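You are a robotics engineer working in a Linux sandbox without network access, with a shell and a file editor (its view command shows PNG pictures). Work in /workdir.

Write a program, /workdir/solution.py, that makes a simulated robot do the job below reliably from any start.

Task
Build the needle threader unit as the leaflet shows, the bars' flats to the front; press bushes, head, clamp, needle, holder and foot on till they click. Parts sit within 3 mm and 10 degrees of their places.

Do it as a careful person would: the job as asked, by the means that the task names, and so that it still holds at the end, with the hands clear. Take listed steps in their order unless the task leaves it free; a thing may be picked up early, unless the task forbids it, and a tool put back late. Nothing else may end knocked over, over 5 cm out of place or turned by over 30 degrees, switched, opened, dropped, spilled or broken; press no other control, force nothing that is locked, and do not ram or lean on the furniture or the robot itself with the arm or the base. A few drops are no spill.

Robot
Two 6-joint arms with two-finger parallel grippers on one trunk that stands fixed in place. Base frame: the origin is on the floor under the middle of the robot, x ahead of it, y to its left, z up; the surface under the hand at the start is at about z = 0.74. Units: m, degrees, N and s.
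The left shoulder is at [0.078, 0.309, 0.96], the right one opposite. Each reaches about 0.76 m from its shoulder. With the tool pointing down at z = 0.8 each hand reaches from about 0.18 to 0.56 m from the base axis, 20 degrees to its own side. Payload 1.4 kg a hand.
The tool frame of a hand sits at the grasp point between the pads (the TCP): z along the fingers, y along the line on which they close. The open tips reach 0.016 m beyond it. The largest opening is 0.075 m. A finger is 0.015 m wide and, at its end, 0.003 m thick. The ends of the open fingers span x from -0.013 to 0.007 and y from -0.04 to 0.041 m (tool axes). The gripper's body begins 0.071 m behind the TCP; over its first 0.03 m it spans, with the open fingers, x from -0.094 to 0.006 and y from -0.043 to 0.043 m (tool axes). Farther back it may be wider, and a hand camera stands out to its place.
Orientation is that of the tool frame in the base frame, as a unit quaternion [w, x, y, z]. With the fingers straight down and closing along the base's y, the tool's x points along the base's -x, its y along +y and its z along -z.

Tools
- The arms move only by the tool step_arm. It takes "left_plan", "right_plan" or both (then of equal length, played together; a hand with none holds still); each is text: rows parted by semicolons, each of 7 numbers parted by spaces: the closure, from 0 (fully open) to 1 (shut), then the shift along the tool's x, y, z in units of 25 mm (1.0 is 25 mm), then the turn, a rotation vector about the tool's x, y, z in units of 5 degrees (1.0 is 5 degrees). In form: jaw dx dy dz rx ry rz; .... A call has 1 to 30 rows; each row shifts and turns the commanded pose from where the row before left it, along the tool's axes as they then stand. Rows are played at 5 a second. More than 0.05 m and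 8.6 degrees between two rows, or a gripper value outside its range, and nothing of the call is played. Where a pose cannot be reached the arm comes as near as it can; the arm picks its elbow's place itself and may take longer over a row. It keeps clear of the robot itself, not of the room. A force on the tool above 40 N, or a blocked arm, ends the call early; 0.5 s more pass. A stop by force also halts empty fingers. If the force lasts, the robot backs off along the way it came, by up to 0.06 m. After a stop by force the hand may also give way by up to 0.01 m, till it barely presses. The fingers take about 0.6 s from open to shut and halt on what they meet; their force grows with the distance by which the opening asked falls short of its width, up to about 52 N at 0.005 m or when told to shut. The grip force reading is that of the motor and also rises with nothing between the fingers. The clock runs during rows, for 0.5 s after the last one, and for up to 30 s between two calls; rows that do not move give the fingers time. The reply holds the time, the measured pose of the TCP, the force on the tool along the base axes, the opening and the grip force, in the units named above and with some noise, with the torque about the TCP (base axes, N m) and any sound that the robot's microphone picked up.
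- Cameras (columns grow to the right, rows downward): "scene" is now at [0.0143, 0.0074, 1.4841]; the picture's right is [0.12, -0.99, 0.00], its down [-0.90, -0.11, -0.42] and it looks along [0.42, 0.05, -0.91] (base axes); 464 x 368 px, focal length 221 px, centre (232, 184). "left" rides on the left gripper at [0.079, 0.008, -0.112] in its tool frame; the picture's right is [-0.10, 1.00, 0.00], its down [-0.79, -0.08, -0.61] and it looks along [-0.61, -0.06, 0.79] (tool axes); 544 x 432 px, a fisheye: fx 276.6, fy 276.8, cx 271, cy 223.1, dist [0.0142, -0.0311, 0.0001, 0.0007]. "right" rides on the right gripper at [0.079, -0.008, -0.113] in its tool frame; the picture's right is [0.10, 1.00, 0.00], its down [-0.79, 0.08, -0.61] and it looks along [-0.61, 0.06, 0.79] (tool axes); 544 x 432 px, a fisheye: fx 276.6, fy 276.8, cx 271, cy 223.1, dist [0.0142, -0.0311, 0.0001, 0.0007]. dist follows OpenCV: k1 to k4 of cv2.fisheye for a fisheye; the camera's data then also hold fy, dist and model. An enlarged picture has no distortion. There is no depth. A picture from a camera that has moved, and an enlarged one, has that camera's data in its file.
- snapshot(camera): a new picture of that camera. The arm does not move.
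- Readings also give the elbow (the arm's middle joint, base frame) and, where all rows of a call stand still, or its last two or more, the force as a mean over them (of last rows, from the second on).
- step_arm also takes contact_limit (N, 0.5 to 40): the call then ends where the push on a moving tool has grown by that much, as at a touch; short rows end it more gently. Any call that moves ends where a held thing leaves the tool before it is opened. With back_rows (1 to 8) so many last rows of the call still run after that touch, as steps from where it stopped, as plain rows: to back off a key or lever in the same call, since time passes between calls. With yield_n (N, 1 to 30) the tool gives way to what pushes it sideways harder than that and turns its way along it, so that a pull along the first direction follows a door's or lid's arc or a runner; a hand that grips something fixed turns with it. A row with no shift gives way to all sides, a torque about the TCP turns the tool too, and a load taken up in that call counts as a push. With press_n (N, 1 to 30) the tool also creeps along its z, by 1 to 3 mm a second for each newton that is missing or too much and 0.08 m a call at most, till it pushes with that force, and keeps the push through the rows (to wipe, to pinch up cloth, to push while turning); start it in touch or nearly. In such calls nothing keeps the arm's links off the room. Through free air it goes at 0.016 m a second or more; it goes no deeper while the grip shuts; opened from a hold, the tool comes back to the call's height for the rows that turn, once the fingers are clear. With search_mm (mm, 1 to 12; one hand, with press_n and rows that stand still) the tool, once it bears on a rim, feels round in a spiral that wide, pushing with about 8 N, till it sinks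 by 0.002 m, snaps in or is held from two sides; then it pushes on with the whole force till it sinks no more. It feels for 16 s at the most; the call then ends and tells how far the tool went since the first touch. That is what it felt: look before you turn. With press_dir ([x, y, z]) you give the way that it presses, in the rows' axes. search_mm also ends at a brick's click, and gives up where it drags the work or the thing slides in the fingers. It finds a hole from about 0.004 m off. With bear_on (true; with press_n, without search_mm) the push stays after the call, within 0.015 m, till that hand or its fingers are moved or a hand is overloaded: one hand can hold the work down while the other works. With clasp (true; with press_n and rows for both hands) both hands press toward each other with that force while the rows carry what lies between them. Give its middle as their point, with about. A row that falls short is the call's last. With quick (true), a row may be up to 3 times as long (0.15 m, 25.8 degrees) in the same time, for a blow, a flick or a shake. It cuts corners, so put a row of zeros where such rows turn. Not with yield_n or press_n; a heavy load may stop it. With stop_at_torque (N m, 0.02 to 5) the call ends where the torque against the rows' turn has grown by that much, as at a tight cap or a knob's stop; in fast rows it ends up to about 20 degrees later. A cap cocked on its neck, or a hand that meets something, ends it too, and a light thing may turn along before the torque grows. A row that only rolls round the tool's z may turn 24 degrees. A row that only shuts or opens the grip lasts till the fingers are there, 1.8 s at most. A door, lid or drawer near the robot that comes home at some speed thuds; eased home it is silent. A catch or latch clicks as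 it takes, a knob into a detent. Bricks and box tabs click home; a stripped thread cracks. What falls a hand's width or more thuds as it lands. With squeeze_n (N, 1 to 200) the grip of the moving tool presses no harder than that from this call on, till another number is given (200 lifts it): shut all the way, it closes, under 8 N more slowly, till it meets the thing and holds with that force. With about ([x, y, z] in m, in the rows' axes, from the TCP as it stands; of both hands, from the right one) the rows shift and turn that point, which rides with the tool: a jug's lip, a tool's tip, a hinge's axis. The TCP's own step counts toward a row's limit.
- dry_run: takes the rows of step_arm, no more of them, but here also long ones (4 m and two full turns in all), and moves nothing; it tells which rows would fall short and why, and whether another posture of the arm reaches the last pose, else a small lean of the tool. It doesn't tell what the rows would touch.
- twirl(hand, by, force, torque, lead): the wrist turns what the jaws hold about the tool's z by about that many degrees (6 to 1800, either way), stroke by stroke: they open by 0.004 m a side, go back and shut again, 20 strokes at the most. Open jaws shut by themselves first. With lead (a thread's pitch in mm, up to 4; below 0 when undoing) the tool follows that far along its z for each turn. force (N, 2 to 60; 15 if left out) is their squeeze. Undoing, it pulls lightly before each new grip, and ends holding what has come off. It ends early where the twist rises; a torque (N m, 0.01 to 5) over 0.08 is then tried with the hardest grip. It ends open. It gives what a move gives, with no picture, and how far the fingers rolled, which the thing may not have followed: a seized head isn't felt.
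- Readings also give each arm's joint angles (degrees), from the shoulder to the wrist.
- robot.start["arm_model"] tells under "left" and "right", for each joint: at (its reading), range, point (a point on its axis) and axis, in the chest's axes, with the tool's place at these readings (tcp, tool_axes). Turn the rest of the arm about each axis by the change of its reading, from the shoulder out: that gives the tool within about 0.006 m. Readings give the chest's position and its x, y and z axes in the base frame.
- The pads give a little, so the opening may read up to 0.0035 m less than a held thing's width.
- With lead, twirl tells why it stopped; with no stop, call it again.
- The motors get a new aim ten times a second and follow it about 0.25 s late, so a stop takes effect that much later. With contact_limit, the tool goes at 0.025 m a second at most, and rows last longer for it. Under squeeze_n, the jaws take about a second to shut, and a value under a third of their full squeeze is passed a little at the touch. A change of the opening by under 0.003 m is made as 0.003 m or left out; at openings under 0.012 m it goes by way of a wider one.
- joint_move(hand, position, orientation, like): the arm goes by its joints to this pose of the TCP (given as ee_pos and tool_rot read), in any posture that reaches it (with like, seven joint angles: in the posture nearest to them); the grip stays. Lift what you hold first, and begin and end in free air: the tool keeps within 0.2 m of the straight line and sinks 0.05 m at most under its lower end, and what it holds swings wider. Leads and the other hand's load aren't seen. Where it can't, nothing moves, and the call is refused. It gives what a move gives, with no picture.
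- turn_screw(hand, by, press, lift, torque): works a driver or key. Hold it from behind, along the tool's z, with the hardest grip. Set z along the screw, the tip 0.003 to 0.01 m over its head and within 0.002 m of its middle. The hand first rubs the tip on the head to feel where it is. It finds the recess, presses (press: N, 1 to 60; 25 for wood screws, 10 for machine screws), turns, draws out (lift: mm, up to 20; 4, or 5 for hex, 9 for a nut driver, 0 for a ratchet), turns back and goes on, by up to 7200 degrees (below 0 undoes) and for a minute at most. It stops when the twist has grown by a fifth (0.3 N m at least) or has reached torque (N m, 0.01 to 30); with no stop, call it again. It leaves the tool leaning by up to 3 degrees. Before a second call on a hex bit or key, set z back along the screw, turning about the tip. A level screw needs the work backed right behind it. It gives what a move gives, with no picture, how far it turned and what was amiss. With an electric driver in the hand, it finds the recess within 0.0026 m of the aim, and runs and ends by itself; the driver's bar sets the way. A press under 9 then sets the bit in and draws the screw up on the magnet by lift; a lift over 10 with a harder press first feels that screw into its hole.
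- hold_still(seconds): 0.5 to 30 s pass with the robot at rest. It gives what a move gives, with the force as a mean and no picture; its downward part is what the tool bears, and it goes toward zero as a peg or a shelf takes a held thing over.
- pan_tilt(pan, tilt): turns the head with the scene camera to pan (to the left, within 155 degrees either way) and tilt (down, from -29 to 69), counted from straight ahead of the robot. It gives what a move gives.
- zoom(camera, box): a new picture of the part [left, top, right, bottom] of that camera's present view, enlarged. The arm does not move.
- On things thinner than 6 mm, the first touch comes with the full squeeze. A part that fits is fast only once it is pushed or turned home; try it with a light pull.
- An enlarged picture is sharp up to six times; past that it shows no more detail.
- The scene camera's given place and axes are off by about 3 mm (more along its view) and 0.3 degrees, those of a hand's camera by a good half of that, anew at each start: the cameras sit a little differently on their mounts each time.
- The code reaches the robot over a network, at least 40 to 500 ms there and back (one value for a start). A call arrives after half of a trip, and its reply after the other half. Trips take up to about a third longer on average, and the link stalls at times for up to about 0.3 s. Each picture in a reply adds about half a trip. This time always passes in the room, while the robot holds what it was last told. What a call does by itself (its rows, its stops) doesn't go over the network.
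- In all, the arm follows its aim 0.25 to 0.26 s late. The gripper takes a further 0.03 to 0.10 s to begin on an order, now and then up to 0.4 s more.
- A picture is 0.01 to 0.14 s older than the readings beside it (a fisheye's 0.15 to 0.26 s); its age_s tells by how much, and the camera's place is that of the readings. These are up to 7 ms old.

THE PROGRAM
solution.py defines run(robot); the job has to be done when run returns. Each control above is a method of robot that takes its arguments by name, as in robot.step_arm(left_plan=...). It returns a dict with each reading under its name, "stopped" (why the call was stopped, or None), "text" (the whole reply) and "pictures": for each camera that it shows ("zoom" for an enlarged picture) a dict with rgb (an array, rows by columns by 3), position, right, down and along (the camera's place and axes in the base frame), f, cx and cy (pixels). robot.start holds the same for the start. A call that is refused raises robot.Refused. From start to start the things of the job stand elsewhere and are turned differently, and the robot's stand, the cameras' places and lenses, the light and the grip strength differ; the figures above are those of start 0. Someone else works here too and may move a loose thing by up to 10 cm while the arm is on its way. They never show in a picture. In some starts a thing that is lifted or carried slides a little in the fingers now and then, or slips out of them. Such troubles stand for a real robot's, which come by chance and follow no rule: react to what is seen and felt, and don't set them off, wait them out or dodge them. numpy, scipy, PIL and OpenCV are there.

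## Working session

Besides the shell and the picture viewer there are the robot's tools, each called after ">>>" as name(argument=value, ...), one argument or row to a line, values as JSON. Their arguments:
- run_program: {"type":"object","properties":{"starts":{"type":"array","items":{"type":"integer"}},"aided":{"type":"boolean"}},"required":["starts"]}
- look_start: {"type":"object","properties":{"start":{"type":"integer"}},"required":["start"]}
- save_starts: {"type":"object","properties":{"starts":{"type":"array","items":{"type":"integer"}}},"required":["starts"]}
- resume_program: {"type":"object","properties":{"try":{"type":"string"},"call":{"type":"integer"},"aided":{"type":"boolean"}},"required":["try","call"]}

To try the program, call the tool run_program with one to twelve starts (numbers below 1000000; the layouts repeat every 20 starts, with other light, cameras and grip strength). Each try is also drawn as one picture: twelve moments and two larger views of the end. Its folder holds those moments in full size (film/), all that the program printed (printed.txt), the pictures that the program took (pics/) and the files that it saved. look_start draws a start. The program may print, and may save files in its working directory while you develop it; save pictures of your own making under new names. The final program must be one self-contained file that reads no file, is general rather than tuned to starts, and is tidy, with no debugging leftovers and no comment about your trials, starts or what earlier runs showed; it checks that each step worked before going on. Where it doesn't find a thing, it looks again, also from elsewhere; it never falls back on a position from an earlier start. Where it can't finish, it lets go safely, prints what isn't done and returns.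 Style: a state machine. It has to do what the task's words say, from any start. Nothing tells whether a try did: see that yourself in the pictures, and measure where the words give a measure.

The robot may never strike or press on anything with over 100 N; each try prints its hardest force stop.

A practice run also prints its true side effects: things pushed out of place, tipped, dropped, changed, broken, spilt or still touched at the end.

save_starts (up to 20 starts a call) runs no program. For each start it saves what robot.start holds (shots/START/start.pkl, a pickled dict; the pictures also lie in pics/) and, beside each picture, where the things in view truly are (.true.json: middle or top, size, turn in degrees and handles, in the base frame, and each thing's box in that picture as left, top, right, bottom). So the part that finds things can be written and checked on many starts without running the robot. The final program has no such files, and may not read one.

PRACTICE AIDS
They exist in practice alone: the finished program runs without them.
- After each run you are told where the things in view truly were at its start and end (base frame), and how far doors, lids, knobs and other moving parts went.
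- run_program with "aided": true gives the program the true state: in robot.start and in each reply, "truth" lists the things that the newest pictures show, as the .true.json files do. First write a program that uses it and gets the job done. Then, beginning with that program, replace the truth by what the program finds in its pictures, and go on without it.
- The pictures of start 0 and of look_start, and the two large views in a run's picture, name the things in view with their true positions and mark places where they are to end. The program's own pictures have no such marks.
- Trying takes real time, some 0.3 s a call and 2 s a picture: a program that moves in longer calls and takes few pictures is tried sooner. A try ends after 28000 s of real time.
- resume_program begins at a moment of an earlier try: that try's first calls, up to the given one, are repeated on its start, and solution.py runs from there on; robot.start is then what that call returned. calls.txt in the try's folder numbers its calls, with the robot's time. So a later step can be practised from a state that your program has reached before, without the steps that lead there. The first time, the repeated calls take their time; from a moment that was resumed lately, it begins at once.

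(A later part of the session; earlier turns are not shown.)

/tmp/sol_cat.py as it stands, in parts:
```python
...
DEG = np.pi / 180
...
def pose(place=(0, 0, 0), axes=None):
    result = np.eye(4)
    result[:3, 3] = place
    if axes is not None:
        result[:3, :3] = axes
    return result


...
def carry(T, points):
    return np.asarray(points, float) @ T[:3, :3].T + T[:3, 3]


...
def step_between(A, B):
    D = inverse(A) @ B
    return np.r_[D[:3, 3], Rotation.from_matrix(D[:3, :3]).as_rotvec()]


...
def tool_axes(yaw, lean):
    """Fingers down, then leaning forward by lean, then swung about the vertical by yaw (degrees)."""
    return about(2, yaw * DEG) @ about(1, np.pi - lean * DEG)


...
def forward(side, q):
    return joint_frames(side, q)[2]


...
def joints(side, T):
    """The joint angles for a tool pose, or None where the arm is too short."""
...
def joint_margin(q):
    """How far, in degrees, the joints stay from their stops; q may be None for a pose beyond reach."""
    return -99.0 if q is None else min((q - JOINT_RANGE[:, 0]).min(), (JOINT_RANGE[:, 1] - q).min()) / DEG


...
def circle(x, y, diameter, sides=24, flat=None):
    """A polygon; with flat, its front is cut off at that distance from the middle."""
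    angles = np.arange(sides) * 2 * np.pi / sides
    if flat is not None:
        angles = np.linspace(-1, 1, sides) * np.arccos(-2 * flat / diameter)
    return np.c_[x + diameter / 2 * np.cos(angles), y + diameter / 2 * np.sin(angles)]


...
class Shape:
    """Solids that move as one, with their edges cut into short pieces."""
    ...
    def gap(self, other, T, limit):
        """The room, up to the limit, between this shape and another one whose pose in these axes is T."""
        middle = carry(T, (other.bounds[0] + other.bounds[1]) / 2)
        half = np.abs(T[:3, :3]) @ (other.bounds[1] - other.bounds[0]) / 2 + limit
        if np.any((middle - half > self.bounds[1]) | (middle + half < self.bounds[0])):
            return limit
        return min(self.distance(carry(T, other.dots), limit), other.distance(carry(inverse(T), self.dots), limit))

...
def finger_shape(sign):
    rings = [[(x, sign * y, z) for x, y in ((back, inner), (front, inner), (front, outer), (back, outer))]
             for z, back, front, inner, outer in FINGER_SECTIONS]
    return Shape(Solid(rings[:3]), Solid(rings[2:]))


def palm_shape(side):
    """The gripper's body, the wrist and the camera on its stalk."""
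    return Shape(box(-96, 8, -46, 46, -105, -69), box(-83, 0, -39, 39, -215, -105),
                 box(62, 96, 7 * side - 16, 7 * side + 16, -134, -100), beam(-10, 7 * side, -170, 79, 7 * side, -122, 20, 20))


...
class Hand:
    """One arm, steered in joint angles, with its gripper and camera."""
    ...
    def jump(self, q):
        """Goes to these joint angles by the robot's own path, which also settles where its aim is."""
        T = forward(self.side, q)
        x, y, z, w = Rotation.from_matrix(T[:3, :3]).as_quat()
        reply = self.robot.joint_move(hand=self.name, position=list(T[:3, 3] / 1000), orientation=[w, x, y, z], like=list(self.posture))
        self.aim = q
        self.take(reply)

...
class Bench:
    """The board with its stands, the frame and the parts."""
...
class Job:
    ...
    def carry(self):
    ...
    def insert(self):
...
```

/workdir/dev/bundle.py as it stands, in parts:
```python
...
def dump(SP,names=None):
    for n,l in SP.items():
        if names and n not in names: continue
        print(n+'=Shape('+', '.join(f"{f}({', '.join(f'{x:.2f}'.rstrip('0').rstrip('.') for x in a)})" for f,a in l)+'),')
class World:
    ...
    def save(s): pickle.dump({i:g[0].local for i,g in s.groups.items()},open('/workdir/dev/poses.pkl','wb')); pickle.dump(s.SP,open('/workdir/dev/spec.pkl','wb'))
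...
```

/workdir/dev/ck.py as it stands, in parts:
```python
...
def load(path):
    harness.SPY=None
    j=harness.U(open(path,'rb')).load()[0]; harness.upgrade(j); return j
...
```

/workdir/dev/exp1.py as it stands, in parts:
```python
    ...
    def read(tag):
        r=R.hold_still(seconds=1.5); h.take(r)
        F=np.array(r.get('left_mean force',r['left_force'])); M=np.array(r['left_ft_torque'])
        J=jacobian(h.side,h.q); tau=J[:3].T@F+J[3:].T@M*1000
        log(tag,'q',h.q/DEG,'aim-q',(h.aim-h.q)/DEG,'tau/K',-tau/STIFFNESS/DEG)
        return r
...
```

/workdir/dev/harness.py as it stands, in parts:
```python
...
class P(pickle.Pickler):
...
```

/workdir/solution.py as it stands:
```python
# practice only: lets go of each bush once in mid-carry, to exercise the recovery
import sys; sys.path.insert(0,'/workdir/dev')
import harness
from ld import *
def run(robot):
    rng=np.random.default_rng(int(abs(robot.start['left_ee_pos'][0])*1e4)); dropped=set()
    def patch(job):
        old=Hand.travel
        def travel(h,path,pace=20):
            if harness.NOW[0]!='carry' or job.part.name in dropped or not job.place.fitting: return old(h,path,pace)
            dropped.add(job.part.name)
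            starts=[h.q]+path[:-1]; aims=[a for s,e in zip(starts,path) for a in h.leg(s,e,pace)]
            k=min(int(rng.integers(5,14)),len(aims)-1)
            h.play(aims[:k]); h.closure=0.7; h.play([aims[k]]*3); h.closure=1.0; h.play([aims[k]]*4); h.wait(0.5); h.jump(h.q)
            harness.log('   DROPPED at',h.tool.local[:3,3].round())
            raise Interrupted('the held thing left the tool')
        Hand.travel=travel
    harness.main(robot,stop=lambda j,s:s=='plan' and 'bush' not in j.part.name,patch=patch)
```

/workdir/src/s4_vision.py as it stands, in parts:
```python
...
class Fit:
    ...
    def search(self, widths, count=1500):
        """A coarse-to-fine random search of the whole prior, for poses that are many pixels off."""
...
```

```bash
cd /workdir && cat > dev/selfcheck.py <<'EOF'
import sys; sys.path.insert(0,'/workdir/dev')
from ld import *
def run(robot):
    b=Bench(robot); rng=np.random.default_rng(0); out=[]
    for h in (Hand(robot,'left'),Hand(robot,'right')):
        h.jump(joints(h.side,pose((330,300*h.side,900),tool_axes(0,10)))); n=0
        while n<250:
            T=pose((rng.uniform(170,300),h.side*rng.uniform(-60,480),rng.uniform(745,900)),tool_axes(rng.uniform(-140,140),rng.uniform(-30,50)))
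            q=joints(h.side,T)
            if joint_margin(q)<3: continue
            g=b.plate.shape.gap(h.tool.shape,T,60)
            if not -8<g<45: continue
            n+=1; P=[forward(h.side,h.aim),pose((330,T[1,3],T[2,3]),T[:3,:3]),T]
            rows=[step_between(*p)/np.repeat([25,5*DEG],3) for p in zip(P,P[1:])]
            try: t=robot.dry_run(**{h.name+'_plan':'; '.join(' '.join(f'{v:.4f}' for v in (0.7,*r)) for r in rows)})['text']
            except robot.Refused as e: t='REF '+str(e)
            out.append((h.side,T,g,t))
    pickle.dump(out,open('self.pkl','wb'))
EOF
cp dev/selfcheck.py solution.py
```

```text
(no output)
```

>>> run_program(
  starts=[0],
  aided=true,
)

```text
start 0: the program ran to its end; ended at 50 s after 502 calls; force stops 0; side effects: none; picture: runs/041_start0/film.png
truly, at the start (base frame, m): threader shaft middle [0.42, 0.14, 0.812], turned -90.0 degrees; needle bar middle [0.421, -0.13, 0.818], turned -90.0 degrees; presser bar middle [0.421, -0.195, 0.835], turned -90.0 degrees; oil ring middle [0.35, -0.13, 0.764], turned -90.0 degrees; presser spring middle [0.35, -0.195, 0.778], turned -90.0 degrees; presser collar middle [0.35, -0.26, 0.765], turned -90.0 degrees; return spring middle [0.42, 0.205, 0.772], turned -90.0 degrees; threader lever middle [0.35, 0.155, 0.766], turned -90.0 degrees; stop collar middle [0.35, 0.23, 0.765], turned -90.0 degrees; bronze bush middle [0.452, -0.088, 0.761], turned 123.0 degrees; bronze bush middle [0.453, 0.095, 0.761], turned -6.0 degrees; threader head middle [0.294, 0.136, 0.767], turned -90.0 degrees; needle clamp middle [0.29, -0.136, 0.77], turned -90.0 degrees; foot holder middle [0.288, -0.195, 0.771], turned -90.0 degrees; zigzag foot middle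 [0.285, -0.26, 0.765], turned -90.0 degrees; head frame middle [0.35, 0.005, 0.818], turned -90.0 degrees
truly, at the end (base frame, m): threader shaft middle [0.42, 0.14, 0.812], turned -90.0 degrees; needle bar middle [0.421, -0.13, 0.818], turned -90.0 degrees; presser bar middle [0.421, -0.195, 0.835], turned -90.0 degrees; oil ring middle [0.35, -0.13, 0.764], turned -90.0 degrees; presser spring middle [0.35, -0.195, 0.778], turned -90.0 degrees; presser collar middle [0.35, -0.26, 0.765], turned -90.0 degrees; return spring middle [0.42, 0.205, 0.772], turned -90.0 degrees; threader lever middle [0.35, 0.155, 0.766], turned -90.0 degrees; stop collar middle [0.35, 0.23, 0.765], turned -90.0 degrees; bronze bush middle [0.452, -0.088, 0.761], turned 123.0 degrees; bronze bush middle [0.453, 0.095, 0.761], turned -6.0 degrees; threader head middle [0.294, 0.136, 0.767], turned -90.0 degrees; needle clamp middle [0.29, -0.136, 0.77], turned -90.0 degrees; machine needle middle [0.23, -0.13, 0.772], turned -90.0 degrees; foot holder middle [0.288, -0.195, 0.771], turned -90.0 degrees; zigzag foot middle [0.285, -0.26, 0.765], turned -90.0 degrees
```

```bash
cd /workdir && cat > /tmp/s.py <<'EOF'
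import sys,re,collections; sys.path.insert(0,'/workdir/dev')
from ld import *
D=pickle.load(open('runs/041_start0/self.pkl','rb'))
for k,v in collections.Counter(re.sub(r'[-0-9.]+','N',t.replace('left','H').replace('right','H'))[:260] for s,T,g,t in D).most_common(8): print(v,k)
body=lambda t: bool(re.search(r"row 2[^;]*robot's body",t))
for lo in range(-8,45,4):
    x=[body(t) for s,T,g,t in D if lo<=g<lo+4]; print(lo,sum(x),len(x),end=' | ')
EOF
python3 /tmp/s.py
```

```text
336 every row is in reach
81 H hand would fall short: row N (row N: the arm would meet the robot's body; short by N m and N degrees; no clear posture reaches the last pose from here; it does with the tool turned by [N, N, N] degrees about the base axes)
56 H hand would fall short: row N (row N: the arm would meet the robot's body; short by N m and N degrees; no clear posture reaches the last pose from here)
7 H hand would fall short: row N, N (row N: the arm would meet the other arm; short by N m and N degrees; no clear posture reaches the last pose from here)
6 H hand would fall short: row N, N (row N: the arm would meet the other arm; short by N m and N degrees; no clear posture reaches the last pose from here; it does with the tool turned by [N, N, N] degrees about the base axes)
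3 H hand would fall short: row N, N (row N: the arm would meet the other arm; short by N m and N degrees; another posture of the arm reaches the last pose)
3 H hand would fall short: row N, N (row N: joint N at its end (N is at the shoulder); short by N m and N degrees; no clear posture reaches the last pose from here)
2 H hand would fall short: row N (row N: the arm would meet the other arm; short by N m and N degrees; another posture of the arm reaches the last pose)
-8 16 25 | -4 10 28 | 0 12 31 | 4 20 37 | 8 15 31 | 12 12 42 | 16 9 47 | 20 10 43 | 24 11 47 | 28 4 41 | 32 9 42 | 36 5 34 | 40 4 44 | 44 1 8 | 
```

```bash
cd /workdir && cat > /tmp/s.py <<'EOF'
import sys,re,collections; sys.path.insert(0,'/workdir/dev')
from ld import *
D=pickle.load(open('runs/041_start0/self.pkl','rb'))
D=[d for d in D if 'other arm' not in d[3] and 'joint' not in d[3]]
blocked=np.array(["robot's body" in d[3] for d in D])
im=np.full((520,1500,3),255,np.uint8)
for (s,T,g,t),b in zip(D,blocked):
    sh=palm_shape(s)
    for k,so in enumerate(sh.solids[:3]):
        P=carry(T,so.points); p=P[P[:,0].argmin()]
        if k==2 and p[0]>200: continue
        c=(255,0,0) if b else (0,150,0)
        if k==0 or k==2:
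            cv2.circle(im,(int(p[0]*1.5)-50,int(1050-p[2])*3//2),3,c,-1 if k==0 else 1)
            cv2.circle(im,(int(p[1]*s*1.0)+520,int(p[0]*2)-100),3,c,-1 if k==0 else 1)
    q=joints(s,T)/DEG
    cv2.circle(im,(1100+int((q[2]-100)*5),int(260+q[3]*2.5)),3,(255,0,0) if b else (0,150,0),-1)
for x in (100,163,200): cv2.line(im,(int(x*1.5)-50,0),(int(x*1.5)-50,520),(200,200,200)); cv2.line(im,(420,x*2-100),(1080,x*2-100),(200,200,200))
for z in (835,869): cv2.line(im,(0,(1050-z)*3//2),(400,(1050-z)*3//2),(200,200,200))
for y in (0,300,420): cv2.line(im,(520+y,0),(520+y,520),(200,200,200))
Image.fromarray(im).save('/tmp/a.png')
EOF
python3 /tmp/s.py
```

```text
(no output)
```

View /tmp/a.png

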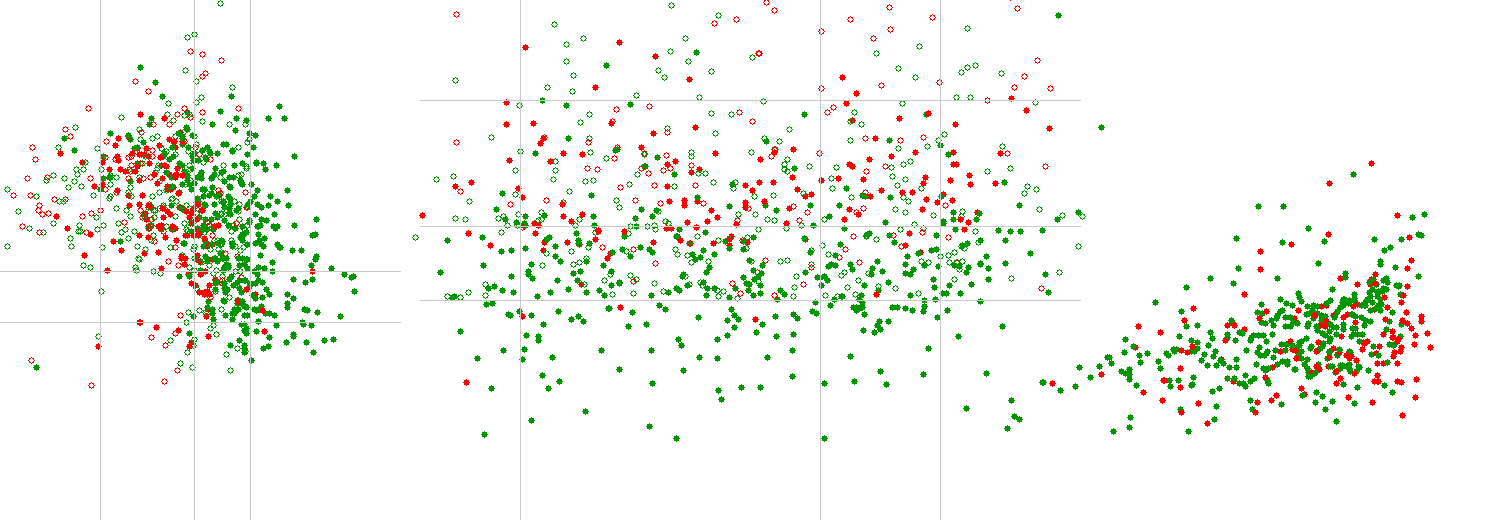

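```bash
cd /workdir && cat > /tmp/s.py <<'EOF'
import sys,re,collections; sys.path.insert(0,'/workdir/dev')
from ld import *
from scipy.optimize import differential_evolution
D=pickle.load(open('runs/041_start0/self.pkl','rb'))
D=[d for d in D if 'other arm' not in d[3] and 'joint' not in d[3]]
blocked=np.array(["robot's body" in d[3] for d in D]); TT=np.array([d[1] for d in D]); print(blocked.sum(),len(D))
def pts(P): return np.einsum('nij,mj->nmi',TT[:,:3,:3],P)+TT[:,None,:3,3]
def dist(P,xf,z0,z1,yw):
    d=np.stack([P[...,0]-xf,np.maximum(z0-P[...,2],P[...,2]-z1),np.abs(P[...,1])-yw],-1)
    return np.linalg.norm(np.maximum(d,0),axis=-1)+np.minimum(d.max(-1),0)
sh=palm_shape(1); fs=finger_shape(1)
sets={'palm':Shape(*sh.solids[:2]).dots[::3],'palm+cam':sh.dots[::3],'body0':Shape(sh.solids[0]).dots[::2]}
def loss(g): return np.mean(1/(1+np.exp(np.clip(np.where(blocked,-g,g)/2,-30,30))))
for k,P in sets.items():
    W=pts(P); f=lambda v:dist(W,*v[:4]).min(1)-v[4]
    r=differential_evolution(lambda v:loss(f(v)),[(80,200),(600,900),(850,1100),(300,600),(-10,40)],seed=1,maxiter=25,popsize=8,polish=False)
    print(k,r.x.round(),'wrong',np.sum((f(r.x)<0)!=blocked))
def f(v):
    a,b=np.array([v[5],0,v[6]]),np.array([v[7],0,v[8]])
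    return dist(pts(np.linspace(a,b,12)),*v[:4]).min(1)-v[4]
r=differential_evolution(lambda v:loss(f(v)),[(80,200),(600,900),(850,1100),(300,600),(10,90),(-80,40),(-220,-60),(-80,40),(-120,10)],seed=1,maxiter=150,popsize=10,polish=False)
print('capsule',r.x.round(),'wrong',np.sum((f(r.x)<0)!=blocked))
EOF
python3 /tmp/s.py
```

```text
138 474
palm [145. 858. 898. 445.  22.] wrong 65
palm+cam [165. 667. 855. 442.   4.] wrong 125
body0 [134. 855. 879. 431.  38.] wrong 65
capsule [153. 626. 850. 429.  72. -77. -75. -32. -43.] wrong 42
```

```bash
cd /workdir && cat >> /tmp/s.py <<'EOF'
EOF
cat > /tmp/s2.py <<'EOF'
exec(open('/tmp/s.py').read().split("for k,P in sets")[0])
from scipy.optimize import minimize
side=np.array([d[0] for d in D])
def hand(v): return pts(np.linspace([v[0],0,v[1]],[v[2],0,v[3]],10))
def ycap(P,x,z,yw): return np.sqrt((P[...,0]-x)**2+(P[...,2]-z)**2+np.maximum(np.abs(P[...,1])-yw,0)**2)
H=[(-80,40),(-220,-40),(-80,40),(-120,10)]
models={
 'ycap':(lambda v:ycap(hand(v),*v[4:7]).min(1)-v[7],H+[(-100,160),(750,1000),(200,500),(40,250)]),
 'box+2sph':(lambda v:np.minimum(dist(pts(np.array([[v[0],0,v[1]]])),*v[4:8])[:,0]-v[8],dist(pts(np.array([[v[2],0,v[3]]])),*v[4:8])[:,0]-v[9]),H+[(100,190),(780,870),(840,960),(380,480),(10,120),(10,120)]),
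 'box+ycapsule':(lambda v:dist(pts(np.linspace([v[0],-v[2],v[1]],[v[0],v[2],v[1]],9)),*v[4:8]).min(1)-v[8],[(-80,40),(-220,-40),(0,90),(0,1),(100,190),(780,870),(840,960),(380,480),(10,120)]),
 'box+box':(lambda v:dist(pts(np.mgrid[v[0]:v[1]:4j,-v[2]:v[2]:4j,-200:v[3]:7j].reshape(3,-1).T),*v[4:8]).min(1)-v[8],[(-140,-40),(-30,60),(10,100),(-110,-20),(100,190),(780,870),(840,960),(380,480),(0,50)]),
}
for k,(f,B) in models.items():
    r=differential_evolution(lambda v:loss(f(v)),B,seed=1,maxiter=120,popsize=10,polish=False)
    print(k,r.x.round(),'wrong',np.sum((f(r.x)<0)!=blocked),flush=True)
EOF
python3 /tmp/s2.py
```

```text
138 474
ycap [-73. -67. -31. -42. 130. 828. 415. 100.] wrong 40
box+2sph [-73. -72. -31. -41. 142. 804. 841. 421.  86.  84.] wrong 39
box+ycapsule [-34. -46.   9.   0. 143. 802. 843. 416.  82.] wrong 42
box+box [-67.  -8.  34. -25. 137. 796. 841. 418.  50.] wrong 40
```

```bash
cd /workdir; ls; ls dev src; wc -l src/*; ls runs | tail -20
```

```text
dev
pics
runs
shots
solution.py
src
start0
dev:
__pycache__
backs.py
blocks.py
build.sh
bundle.py
ck.py
drops.py
ed.py
errs.pkl
exp1.py
exp2.py
exp3.py
final.py
full.py
grips.py
groups.pkl
harness.py
kin0.py
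kin1.py
lags.py
ld.py
lib0.py
lib1.py
mont.py
needle1.py
needle2.py
ov.py
plantest.py
plays.py
plot.py
poses.pkl
presses.py
pv.py
routetest.py
scans.py
scantest.py
selfcheck.py
setup.py
show.py
sl.py
slideeval.py
slides.py
slidetest.py
spec.pkl
stuck.py
summ.py
v037.py

src:
s1_geometry.py
s2_shapes.py
s3_model.py
s4_vision.py
s5_hand.py
s6_bench.py
s7_plan.py
s8_job.py
  118 src/s1_geometry.py
  180 src/s2_shapes.py
   97 src/s3_model.py
  267 src/s4_vision.py
  292 src/s5_hand.py
  219 src/s6_bench.py
  234 src/s7_plan.py
  463 src/s8_job.py
 1870 total
039_start431
039_start433
039_start434
039_start435
039_start437
039_start438
039_start439
040_start440
040_start441
040_start443
040_start444
040_start447
040_start449
040_start451
040_start452
040_start456
040_start457
040_start458
040_start459
041_start0
```

```bash
cd /workdir; cat src/s1*.py src/s2*.py src/s3*.py
```

```text
import re
from itertools import islice, product

import numpy as np
import cv2
from scipy.linalg import block_diag
from scipy.spatial import ConvexHull
from scipy.spatial.transform import Rotation

DEG = np.pi / 180
UP = np.array([0.0, 0.0, 1.0])


# ---------------------------------------------------------------- poses (mm, radians)

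def pose(place=(0, 0, 0), axes=None):
    result = np.eye(4)
    result[:3, 3] = place
    if axes is not None:
        result[:3, :3] = axes
    return result


def turn(vector):
    return cv2.Rodrigues(np.array(vector, float))[0]


def inverse(T):
    return pose(-T[:3, :3].T @ T[:3, 3], T[:3, :3].T)


def carry(T, points):
    return np.asarray(points, float) @ T[:3, :3].T + T[:3, 3]


def stepped(T, step):
    """T shifted by step[:3] and turned by step[3:], both in its own axes."""
    return T @ pose(step[:3], turn(step[3:]))


def step_between(A, B):
    D = inverse(A) @ B
    return np.r_[D[:3, 3], Rotation.from_matrix(D[:3, :3]).as_rotvec()]


def raised(T, height):
    return pose(UP * height) @ T


def unit(v):
    return v / np.maximum(np.linalg.norm(v, axis=-1, keepdims=True), 1e-9)


def spread(shift, degrees):
    """Covariance of a pose from the standard deviations of its shift and its turn."""
    return np.diag(np.r_[np.ones(3) * shift, np.ones(3) * degrees * DEG] ** 2)


# ---------------------------------------------------------------- arm kinematics (side: +1 left, -1 right)

JOINT_RANGE = np.array([[-148, 173], [-88, 118], [38, 175], [-88, 88], [2, 178], [-118, 118]]) * DEG
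UPPER_ARM, FOREARM, FOREARM_BEND = 264.0, np.hypot(245, 60), np.arctan2(60, 245)


def about(axis, angle):
    return turn(np.eye(3)[axis] * angle)


def tool_axes(yaw, lean):
    """Fingers down, then leaning forward by lean, then swung about the vertical by yaw (degrees)."""
    return about(2, yaw * DEG) @ about(1, np.pi - lean * DEG)


def joint_frames(side, q):
    """The point and the axis of each joint, and the tool's pose."""
    swing = about(2, q[0])
    out, across = swing[:, 0], swing[:, 1]
    elbow_angle, wrist_angle = q[1] + q[2] - FOREARM_BEND, q[1] + q[2] + q[3] - np.pi / 2
    base = np.array([60.0, 300 * side, 960])
    shoulder = base + 20 * out
    elbow = shoulder + UPPER_ARM * (np.sin(q[1]) * out + np.cos(q[1]) * UP)
    wrist = elbow + FOREARM * (np.sin(elbow_angle) * out + np.cos(elbow_angle) * UP)
    link = swing @ about(1, wrist_angle)
    centre = wrist + 74 * link[:, 0]
    axes = link @ about(2, np.pi / 2 - q[4]) @ about(0, q[5]) @ about(1, np.pi / 2)
    return (np.array([base, shoulder, elbow, wrist, centre, centre]), np.array([UP, across, across, across, -link[:, 2], axes[:, 2]]),
            pose(centre + axes @ [44, 0, 166.3], axes))


def forward(side, q):
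    return joint_frames(side, q)[2]


def jacobian(side, q):
    """Shift and turn of the tool, in base axes, for each joint's turn."""
    points, axes, tool = joint_frames(side, q)
    return np.r_[np.cross(axes, tool[:3, 3] - points).T, axes.T]


def joints(side, T):
    """The joint angles for a tool pose, or None where the arm is too short."""
    centre = carry(T, [-44, 0, -166.3]) - [60, 300 * side, 960]
    swing = np.arctan2(centre[1], centre[0])
    M = about(2, -swing) @ T[:3, :3] @ about(1, -np.pi / 2)
    wrist_angle = np.arctan2(-M[2, 0], M[0, 0])
    out, up = np.hypot(*centre[:2]) - 20 - 74 * np.cos(wrist_angle), centre[2] + 74 * np.sin(wrist_angle)
    cosine = (out ** 2 + up ** 2 - UPPER_ARM ** 2 - FOREARM ** 2) / (2 * UPPER_ARM * FOREARM)
    if abs(cosine) > 1:
        return None
    bend = np.arccos(cosine)
    shoulder = np.arctan2(out, up) - np.arctan2(FOREARM * np.sin(bend), UPPER_ARM + FOREARM * cosine)
    elbow = bend + FOREARM_BEND
    return np.array([swing, shoulder, elbow, wrist_angle - shoulder - elbow + np.pi / 2, np.arccos(M[1, 0]), np.arctan2(-M[1, 2], M[1, 1])])


def joint_margin(q):
    """How far, in degrees, the joints stay from their stops; q may be None for a pose beyond reach."""
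    return -99.0 if q is None else min((q - JOINT_RANGE[:, 0]).min(), (JOINT_RANGE[:, 1] - q).min()) / DEG


# ---------------------------------------------------------------- shapes

class Solid:
    """A convex body lofted through rings of points: its bounding planes and its edges.

    An edge is a row of two ends, the normals of its two faces, how far it lies under the
    surface, and a wire radius. A hollow one is the mouth of a hole and hides nothing.
    """

    def __init__(self, rings, hollow=False):
        rings = np.array(rings, float)
        after = np.roll(rings, -1, axis=1)
        sides = unit(np.cross(after[1:] - rings[:-1], rings[1:] - after[:-1]))
        self.centre = rings.mean((0, 1))
        if np.sum(sides * (rings[:-1] - self.centre)) * (-1 if hollow else 1) < 0:
            sides = -sides
        axis = rings[-1].mean(0) - rings[0].mean(0)
        caps = [unit(np.cross(r - r.mean(0), a - r.mean(0)).sum(0)) for r, a in zip(rings[[0, -1]], after[[0, -1]])]
        caps = [np.tile(c * np.sign(c @ axis) * s, (rings.shape[1], 1)) for c, s in zip(caps, (-1, 1))]
        faces = np.concatenate([[caps[0]], sides, [caps[1]]])
        sunk = (rings[-1, 0, 2] - rings[..., 2:]) * hollow
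        edges = np.concatenate([rings, after, faces[:-1], faces[1:], sunk, 0 * sunk], axis=2)
        if hollow:
            self.edges, self.planes = edges[1:].reshape(-1, 14), None
        else:
            upright = np.concatenate([rings[:-1], rings[1:], np.roll(sides, 1, axis=1), sides, sunk[1:], sunk[1:]], axis=2)
            self.edges = np.concatenate([edges, upright]).reshape(-1, 14)
            normals = np.concatenate([sides.reshape(-1, 3), caps[0][:1], caps[1][:1]])
            self.planes = np.c_[normals, (rings.reshape(-1, 3) @ normals.T).max(0)]
        self.points = rings.reshape(-1, 3)


class Wire:
    """A round wire along a path; only its outline shows."""

    def __init__(self, path, thickness):
        count = len(path) - 1
        self.points, self.planes = path, None
        self.edges = np.concatenate([np.c_[path[:-1], path[1:], np.zeros((count, 7)), np.full(count, side * thickness / 2)]
                                     for side in (-1, 1)])


def circle(x, y, diameter, sides=24, flat=None):
    """A polygon; with flat, its front is cut off at that distance from the middle."""
    angles = np.arange(sides) * 2 * np.pi / sides
    if flat is not None:
        angles = np.linspace(-1, 1, sides) * np.arccos(-2 * flat / diameter)
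    return np.c_[x + diameter / 2 * np.cos(angles), y + diameter / 2 * np.sin(angles)]


def oblong(x0, x1, y0, y1, radius):
    corners = (x1 - radius, y1 - radius), (x0 + radius, y1 - radius), (x0 + radius, y0 + radius), (x1 - radius, y0 + radius)
    count = 5 if radius > 1.2 else 2
    return np.concatenate([np.array(c) + radius * np.c_[np.cos(a), np.sin(a)] for k, c in enumerate(corners)
                           for a in [(k + np.linspace(0, 1, count)) * np.pi / 2]])


def ring_at(outline, z, inset=0.0):
    along = unit(np.roll(outline, -1, axis=0) - outline)
    inward = np.c_[-along[:, 1], along[:, 0]]
    before = np.roll(inward, 1, axis=0)
    outline = outline + inset * (inward + before) / (1 + np.sum(inward * before, axis=1, keepdims=True))
    return np.c_[outline, np.full(len(outline), z)]


def prism(outline, z0, z1, under=0.0, over=0.0):
    """An upright prism with bevels of those widths under and over it."""
    foot = [ring_at(outline, z0, under), ring_at(outline, z0 + under)] if under else [ring_at(outline, z0)]
    head = [ring_at(outline, z1 - over), ring_at(outline, z1, over)] if over else [ring_at(outline, z1)]
    return Solid(foot + head)


def rod(x, y, diameter, z0, z1, under=0.0, over=0.0, sides=24, flat=None):
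    return prism(circle(x, y, diameter, sides, flat), z0, z1, under, over)


def box(x0, x1, y0, y1, z0, z1, radius=0.1, under=0.0, over=0.0):
    return prism(oblong(x0, x1, y0, y1, radius), z0, z1, under, over)


def hole(x, y, diameter, z, bevel, sides=24, flat=None):
    outline = circle(x, y, diameter, sides, flat)
    return Solid([ring_at(outline, z - bevel - 1), ring_at(outline, z - bevel), ring_at(outline, z, -bevel)], hollow=True)


def pin(x, z, diameter, y0, y1):
    """A rod that lies along y."""
    outline = circle(x, z, diameter)
    return Solid([ring_at(outline, y)[:, [0, 2, 1]] for y in (y0, y1)])


def beam(x0, y0, z0, x1, y1, z1, width, height):
    """A bar of oblong section between two points."""
    ends = np.array([[x0, y0, z0], [x1, y1, z1]], float)
    side = unit(np.cross(UP, ends[1] - ends[0]))
    top = unit(np.cross(ends[1] - ends[0], side))
    return Solid([[end + a * width / 2 * side + b * height / 2 * top for a, b in ((1, 1), (-1, 1), (-1, -1), (1, -1))] for end in ends])


def coil(diameter, thickness, z0, z1, turns, phase):
    t = np.linspace(0, 1, 24 * round(abs(turns)))
    angles = 2 * np.pi * (turns * t + phase)
    return Wire(np.c_[diameter / 2 * np.cos(angles), diameter / 2 * np.sin(angles), z0 + (z1 - z0) * t], thickness)


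class Shape:
    """Solids that move as one, with their edges cut into short pieces."""

    def __init__(self, *solids):
        self.solids = solids
        self.blocking = [s for s in solids if s.planes is not None]
        self.points = np.concatenate([s.points for s in solids])
        self.bounds = self.points.min(0), self.points.max(0)
        edges = np.concatenate([s.edges for s in solids])
        counts = np.ceil(np.linalg.norm(edges[:, 3:6] - edges[:, :3], axis=1) / 5).astype(int)
        self.source = np.repeat(np.arange(len(edges)), counts)
        self.share = 1 / counts[self.source]
        self.begin = (np.arange(len(self.source)) - np.repeat(np.cumsum(counts) - counts, counts)) * self.share
        self.edges = edges[self.source]
        span = self.edges[:, 3:6] - self.edges[:, :3]
        self.edges[:, :3] += span * self.begin[:, None]
        self.edges[:, 3:6] = span * self.share[:, None]
        self.crease = np.sum(self.edges[:, 6:9] * self.edges[:, 9:12], axis=1) < np.cos(35 * DEG)
        self.low = np.array([s.points.min(0) for s in self.blocking]).reshape(-1, 3)
        self.high = np.array([s.points.max(0) for s in self.blocking]).reshape(-1, 3)
        self.dots = self.edges[np.unique(np.round(self.edges[:, :3] / 1.2), axis=0, return_index=True)[1], :3]

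    def reaches(self, T, place, distance):
        """Whether the shape's bounds, at pose T, come that near to the place."""
        local = carry(inverse(T), place)
        return np.linalg.norm(local - np.clip(local, *self.bounds)) < distance

    def distance(self, points, limit):
        """About how far the nearest of the points is from the solids, up to the limit."""
        points = points[np.all((points > self.bounds[0] - limit) & (points < self.bounds[1] + limit), axis=1)]
        near = np.all((points > self.low[:, None] - limit) & (points < self.high[:, None] + limit), axis=2)
        return min([limit] + [(points[which] @ solid.planes[:, :3].T - solid.planes[:, 3]).max(1).min()
                              for solid, which in zip(self.blocking, near) if which.any()])

    def gap(self, other, T, limit):
        """The room, up to the limit, between this shape and another one whose pose in these axes is T."""
        middle = carry(T, (other.bounds[0] + other.bounds[1]) / 2)
        half = np.abs(T[:3, :3]) @ (other.bounds[1] - other.bounds[0]) / 2 + limit
        if np.any((middle - half > self.bounds[1]) | (middle + half < self.bounds[0])):
            return limit
        return min(self.distance(carry(T, other.dots), limit), other.distance(carry(inverse(T), self.dots), limit))

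    def hides(self, points, eye):
        """Which of the points this shape hides from the eye (all in its own axes)."""
        hidden = np.zeros(len(points), bool)
        rays = eye - points
        slopes = 1 / np.where(np.abs(rays) < 1e-9, 1e-9, rays)
        a, b = (self.low[:, None] - points) * slopes, (self.high[:, None] - points) * slopes
        near = np.maximum(np.minimum(a, b).max(2), 0) < np.minimum(np.maximum(a, b).min(2), 1)
        for solid, which in zip(self.blocking, near):
            which = np.flatnonzero(which & ~hidden)
            if len(which):
                rate = rays[which] @ solid.planes[:, :3].T
                reach = (solid.planes[:, 3] - 0.06 - points[which] @ solid.planes[:, :3].T) / np.where(rate == 0, 1e-9, rate)
                hidden[which] = np.where(rate < 0, reach, 0).max(1) < np.where(rate >= 0, reach, 1).min(1)
        return hidden


class Body:
    """Something with a pose in its parent's axes: a part, a hand, a finger, a camera."""

    def __init__(self, name, local, parent=None, shape=None, weight=1.0):
        self.name, self.local, self.parent, self.shape, self.weight = name, local, parent, shape, weight
        self.cov = None

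    def world(self):
        return self.local if self.parent is None else self.parent.world() @ self.local

    def rides_on(self, other):
        return self is other or (self.parent is not None and self.parent.rides_on(other))

    def attach(self, parent, cov):
        self.local, self.parent, self.cov = inverse(parent.world()) @ self.world(), parent, cov


# ---------------------------------------------------------------- the kit (mm; x to the rear, y to the left, z up)

TABLE = -13.0
BOARD_HEIGHT = 753.0


def make_shapes():
    return dict(
        mat=Shape(box(-170, 120, -305, 305, -3, 0.2)),
        room=Shape(box(-500, 500, -900, 900, -40, TABLE), box(-175, 125, -310, 310, TABLE, -1), beam(215, -40, 20, 335, -40, 280, 560, 30)),
        frame=Shape(box(-55, 55, -75, 75, 0.2, 14, 6, 0, 1),
                    box(-21, 34, -32, 42, 14.2, 26, 4, 0, 0.5), box(-21, 34, -32, 42, 26, 35, 4, 0, 0.5),
                    box(31, 42, -32, 42, 14.2, 96, 1, 0, 0.8), box(12, 31, 36, 42, 35, 86.5, 0.5),
                    box(-21, 40, -32, 42, 86.5, 96, 4, 0, 0.8), rod(-8, 32, 4, 96, 130, 0, 0.8),
                    hole(-2, -12, 11.8, 96, 1, 12), hole(17, -12, 11.8, 96, 1, 12), hole(-8, 16, 5.5, 96, 1, 12),
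                    hole(-2, -12, 7.75, 35, 1.1, 12, 2.7), hole(17, -12, 7.75, 35, 1.1, 12, 2.7), hole(-8, 16, 5.5, 35, 1, 12, 1.95),
                    rod(24, 12, 6.8, 96, 96.7), rod(24, 34, 6.8, 96, 96.7)),
        stands=Shape(rod(0, -135, 11, 0.2, 8.2), rod(0, -200, 13, 0.2, 8.2), rod(0, -265, 11, 0.2, 8.2), rod(70, 200, 10.5, 0.2, 8.2), rod(0, 225, 9, 0.2, 8.2),
                     rod(-60, -135, 11, 0.2, 8.2), rod(-60, -200, 13, 0.2, 8.2), rod(-60, -265, 13, 0.2, 8.2), rod(-60, 135, 9.2, 0.2, 8.2),
                     rod(0, 135, 9.2, 0.2, 8.2), rod(0, 151, 9, 0.2, 8.2), box(-4, 4, 161, 169, 0.2, 8.2), box(-64, -56, 143, 149, 0.2, 9),
                     box(57, 83, 122, 148, 0.2, 24.2, 3, 0, 0.9), box(57, 83, -148, -122, 0.2, 24.2, 3, 0, 0.9), box(57, 83, -213, -187, 0.2, 24.2, 3, 0, 0.9),
                     box(-129, -111, -144, -126, 0.2, 8.2, 3, 0, 0.8),
                     box(-133, -107, 122, 148, 0.2, 12.2, 3, 0, 0.8), hole(-120, 135, 12.5, 12.2, 0.9, 12),
                     box(-133, -107, 172, 198, 0.2, 12.2, 3, 0, 0.8), hole(-120, 185, 12.5, 12.2, 0.9, 12)),
        bush=Shape(rod(0, 0, 11.1, 0, 9, 0.6), rod(0, 0, 16, 9, 17, 0.4, 0.4), hole(0, 0, 7.35, 17, 1.25)),
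        shaft=Shape(rod(0, 0, 4.8, 0, 109, 0.5, 0.3, 12, 1.6), rod(0, 0, 3.5, 109, 117.6, 0, 0.5, 12, 1.1)),
        needle_bar=Shape(rod(0, 0, 7, 0, 122, 0.6, 0.4, 12, 2.4), rod(0, 0, 5.2, 122, 130.5, 0, 0.6, 12, 1.7)),
        presser_bar=Shape(rod(0, 0, 7, 0, 156, 0.6, 0.4, 12, 2.4), rod(0, 0, 5.2, 156, 164.5, 0, 0.6, 12, 1.7)),
        oil_ring=Shape(rod(0, 0, 14, 0, 7, 0.6, 0.7), hole(0, 0, 7.5, 7, 0.8)),
        presser_collar=Shape(rod(0, 0, 14, 0, 8, 0.4, 0.4), hole(0, 0, 7.4, 8, 0.8)),
        stop_collar=Shape(rod(0, 0, 11, 0, 8, 0.4, 0.4), hole(0, 0, 5.2, 8, 0.8)),
        presser_spring=Shape(coil(11.3, 1.2, 0.6, 33.4, 9.5, 0.5)),
        return_spring=Shape(coil(8.85, 0.9, 0.5, 21.5, 7.5, 0.5)),
        lever=Shape(box(-6.3, 6.3, -6.5, 21.5, 0, 8, 6, 0.4, 0.5), box(-6, 6, 20.5, 36, 0, 9.8, 1.3, 1, 1), hole(0, 0, 5.55, 8, 0.6, 12), hole(0, 16, 5, 8, 0.6, 12)),
        head=Shape(rod(0, 0, 8.8, 0, 11.9, 0.3, 0.3), box(-3.4, 2.9, 3.6, 15, 0.9, 12, 0.8, 0.7, 0.7), box(-1.3, 1.4, -13.2, -4, 1.4, 8.2),
                   beam(-0.6, -12, 4.6, 12.8, -19.8, 4.6, 2.6, 6.4), box(7.5, 13.4, -22.4, -17.7, 8, 11.8), box(-4.4, -2.6, -12.3, -7.1, 5, 10.8)),
        clamp=Shape(box(-5, 5, -6.5, 6.5, 0, 9, 1.3, 0.3, 0.3), box(-5, 5, -6.5, 6.5, 9, 17.9, 1.3, 0, 0.3), hole(0, 0, 2.4, 17.9, 1.6, 8),
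                    pin(0, 12.9, 4, -13.4, -6.5), pin(0, 12.9, 7.1, -18.5, -13.4)),
        needle=Shape(rod(0, 0, 2, 0, 12.7, 0.2, 0.3), rod(0, 0, 1, 12.7, 37.7, 0, 0.4)),
        holder=Shape(box(-6, 6, -6, 6, 0, 9, 1, 0.4, 0), box(-12.9, 5.9, -6, 6, 9, 14, 0.7, 0.4, 0.5), rod(-7.5, 0, 6, 14, 19.5, 0, 0.6, 12, 2),
                     box(5.8, 9.5, -2, 2, 4, 13, 0.5, 0.4, 0.4)),
        foot=Shape(box(-5.5, 5.5, -5.9, 5.9, 0, 7, 1), box(-6.7, 10.7, -7.8, 7.8, 7, 8.7), box(-15.9, -6.6, 2.5, 7.8, 7, 8.7), box(-15.9, -6.6, -7.8, -2.5, 7, 8.7),
                   beam(-15.5, 5.15, 8, -21.1, 5.15, 4.8, 5.2, 2), beam(-15.5, -5.15, 8, -21.1, -5.15, 4.8, 5.2, 2)),
    )


class Part(Body):
    """A part of the unit and how it is handled.

    home and seat: where its origin, the foot of its axis, is on the board and in the frame
    onto: what carries it; entry: the height of its origin when the two first meet
    grip: where the fingers' lowest corner goes; width: what they then hold
    yaws: the directions from which it may be gripped, or None for a round part
    lift: the rise that frees it from its stand; press: the push (N) that sends it home with a click, if any
    """

    def __init__(self, name, home, seat, onto, entry, grip, width, yaws=None, lift=18, press=0):
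        super().__init__(name, np.eye(4))
        self.home, self.seat, self.onto, self.gate = home, pose(seat), onto, entry - seat[2]
        self.grip, self.width, self.yaws, self.lift, self.press = np.array(grip, float), width, yaws, lift, press
        spring = 'spring' in name
        self.faint = spring or name == 'needle'     # hard to make out in a picture
        self.weight = self.idle_weight = 0.15 if self.faint or name == 'lever' else 1      # how much it counts as a landmark
        self.roll = 7 if name == 'head' else 0      # how far, in degrees, closing fingers may turn it
        self.proof = 0.12 if spring else 0.25       # the share of its edges that must show
        self.squeeze = 20 if spring or name == 'oil ring' else 200
        self.known, self.done, self.failures = False, False, []

    def put(self, parent, local):
        """Takes the part to be on its stand, where its place is well known, or, with no parent, to lie loose."""
        self.parent, self.local, self.known = parent, local, True
        self.cov = spread([0.15, 0.15, 0.05], 0.5) if parent else lying_spread(local, 3, 8)


def make_parts():
    """The parts in the leaflet's order."""
    bar, square, across = range(-32, 33, 8), (0,), (-90, 90)
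    return [
        Part('rear bush', None, (17, -12, 87), 'frame', 96, (0, 0, 11.2), 16, press=27),
        Part('front bush', None, (-2, -12, 87), 'frame', 96, (0, 0, 11.2), 16, press=27),
        Part('presser bar', (70, -200, 0.2), (17, -12, 26), 'frame', 104, (0, 0, 90), 7, bar, lift=34),
        Part('needle bar', (70, -135, 0.2), (-2, -12, 26), 'frame', 104, (0, 0, 86), 7, bar, lift=34),
        Part('shaft', (70, 135, 0.2), (-8, 16, 26), 'frame', 96, (0, 0, 92), 4.8, bar, lift=34),
        Part('presser spring', (0, -200, 8.2), (17, -12, 104), 'presser bar', 190.5, (0, 0, 16), 12.5, lift=30),
        Part('return spring', (70, 200, 8.2), (-8, 16, 96), 'shaft', 143.5, (0, 0, 8), 9.8, lift=25),
        Part('oil ring', (0, -135, 8.2), (-2, -12, 104), 'needle bar', 156.5, (0, 0, 1.3), 14),
        Part('lever', (0, 135, 8.2), (-8, 16, 118), 'shaft', 143.5, (0, 14.75, -1), 42.5, square),
        Part('presser collar', (0, -265, 8.2), (17, -12, 138), 'presser bar', 190.5, (0, 0, 1.3), 14),
        Part('stop collar', (0, 225, 8.2), (-8, 16, 126), 'shaft', 143.5, (0, 0, 1.6), 11),
        Part('head', (-60, 135, 8.2), (-8, 16, 135), 'shaft', 143.5, (0, 1.8, 2), 8.8, across, press=23),
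        Part('clamp', (-60, -135, 8.2), (-2, -12, 148), 'needle bar', 156.5, (0, -6, 6), 25, square, press=23),
        Part('needle', (-120, -135, 0.2), (-2, -12, 158.3), 'clamp', 166, (0, 0, 10.4), 2, (*square, *across), press=17),
        Part('holder', (-60, -200, 8.2), (17, -12, 182), 'presser bar', 190.5, (0, 0, 2), 12, square, press=23),
        Part('foot', (-60, -265, 8.2), (9.5, -12, 196), 'holder', 201.5, (0, 0, 1.6), 15.6, square, press=23),
    ]
```

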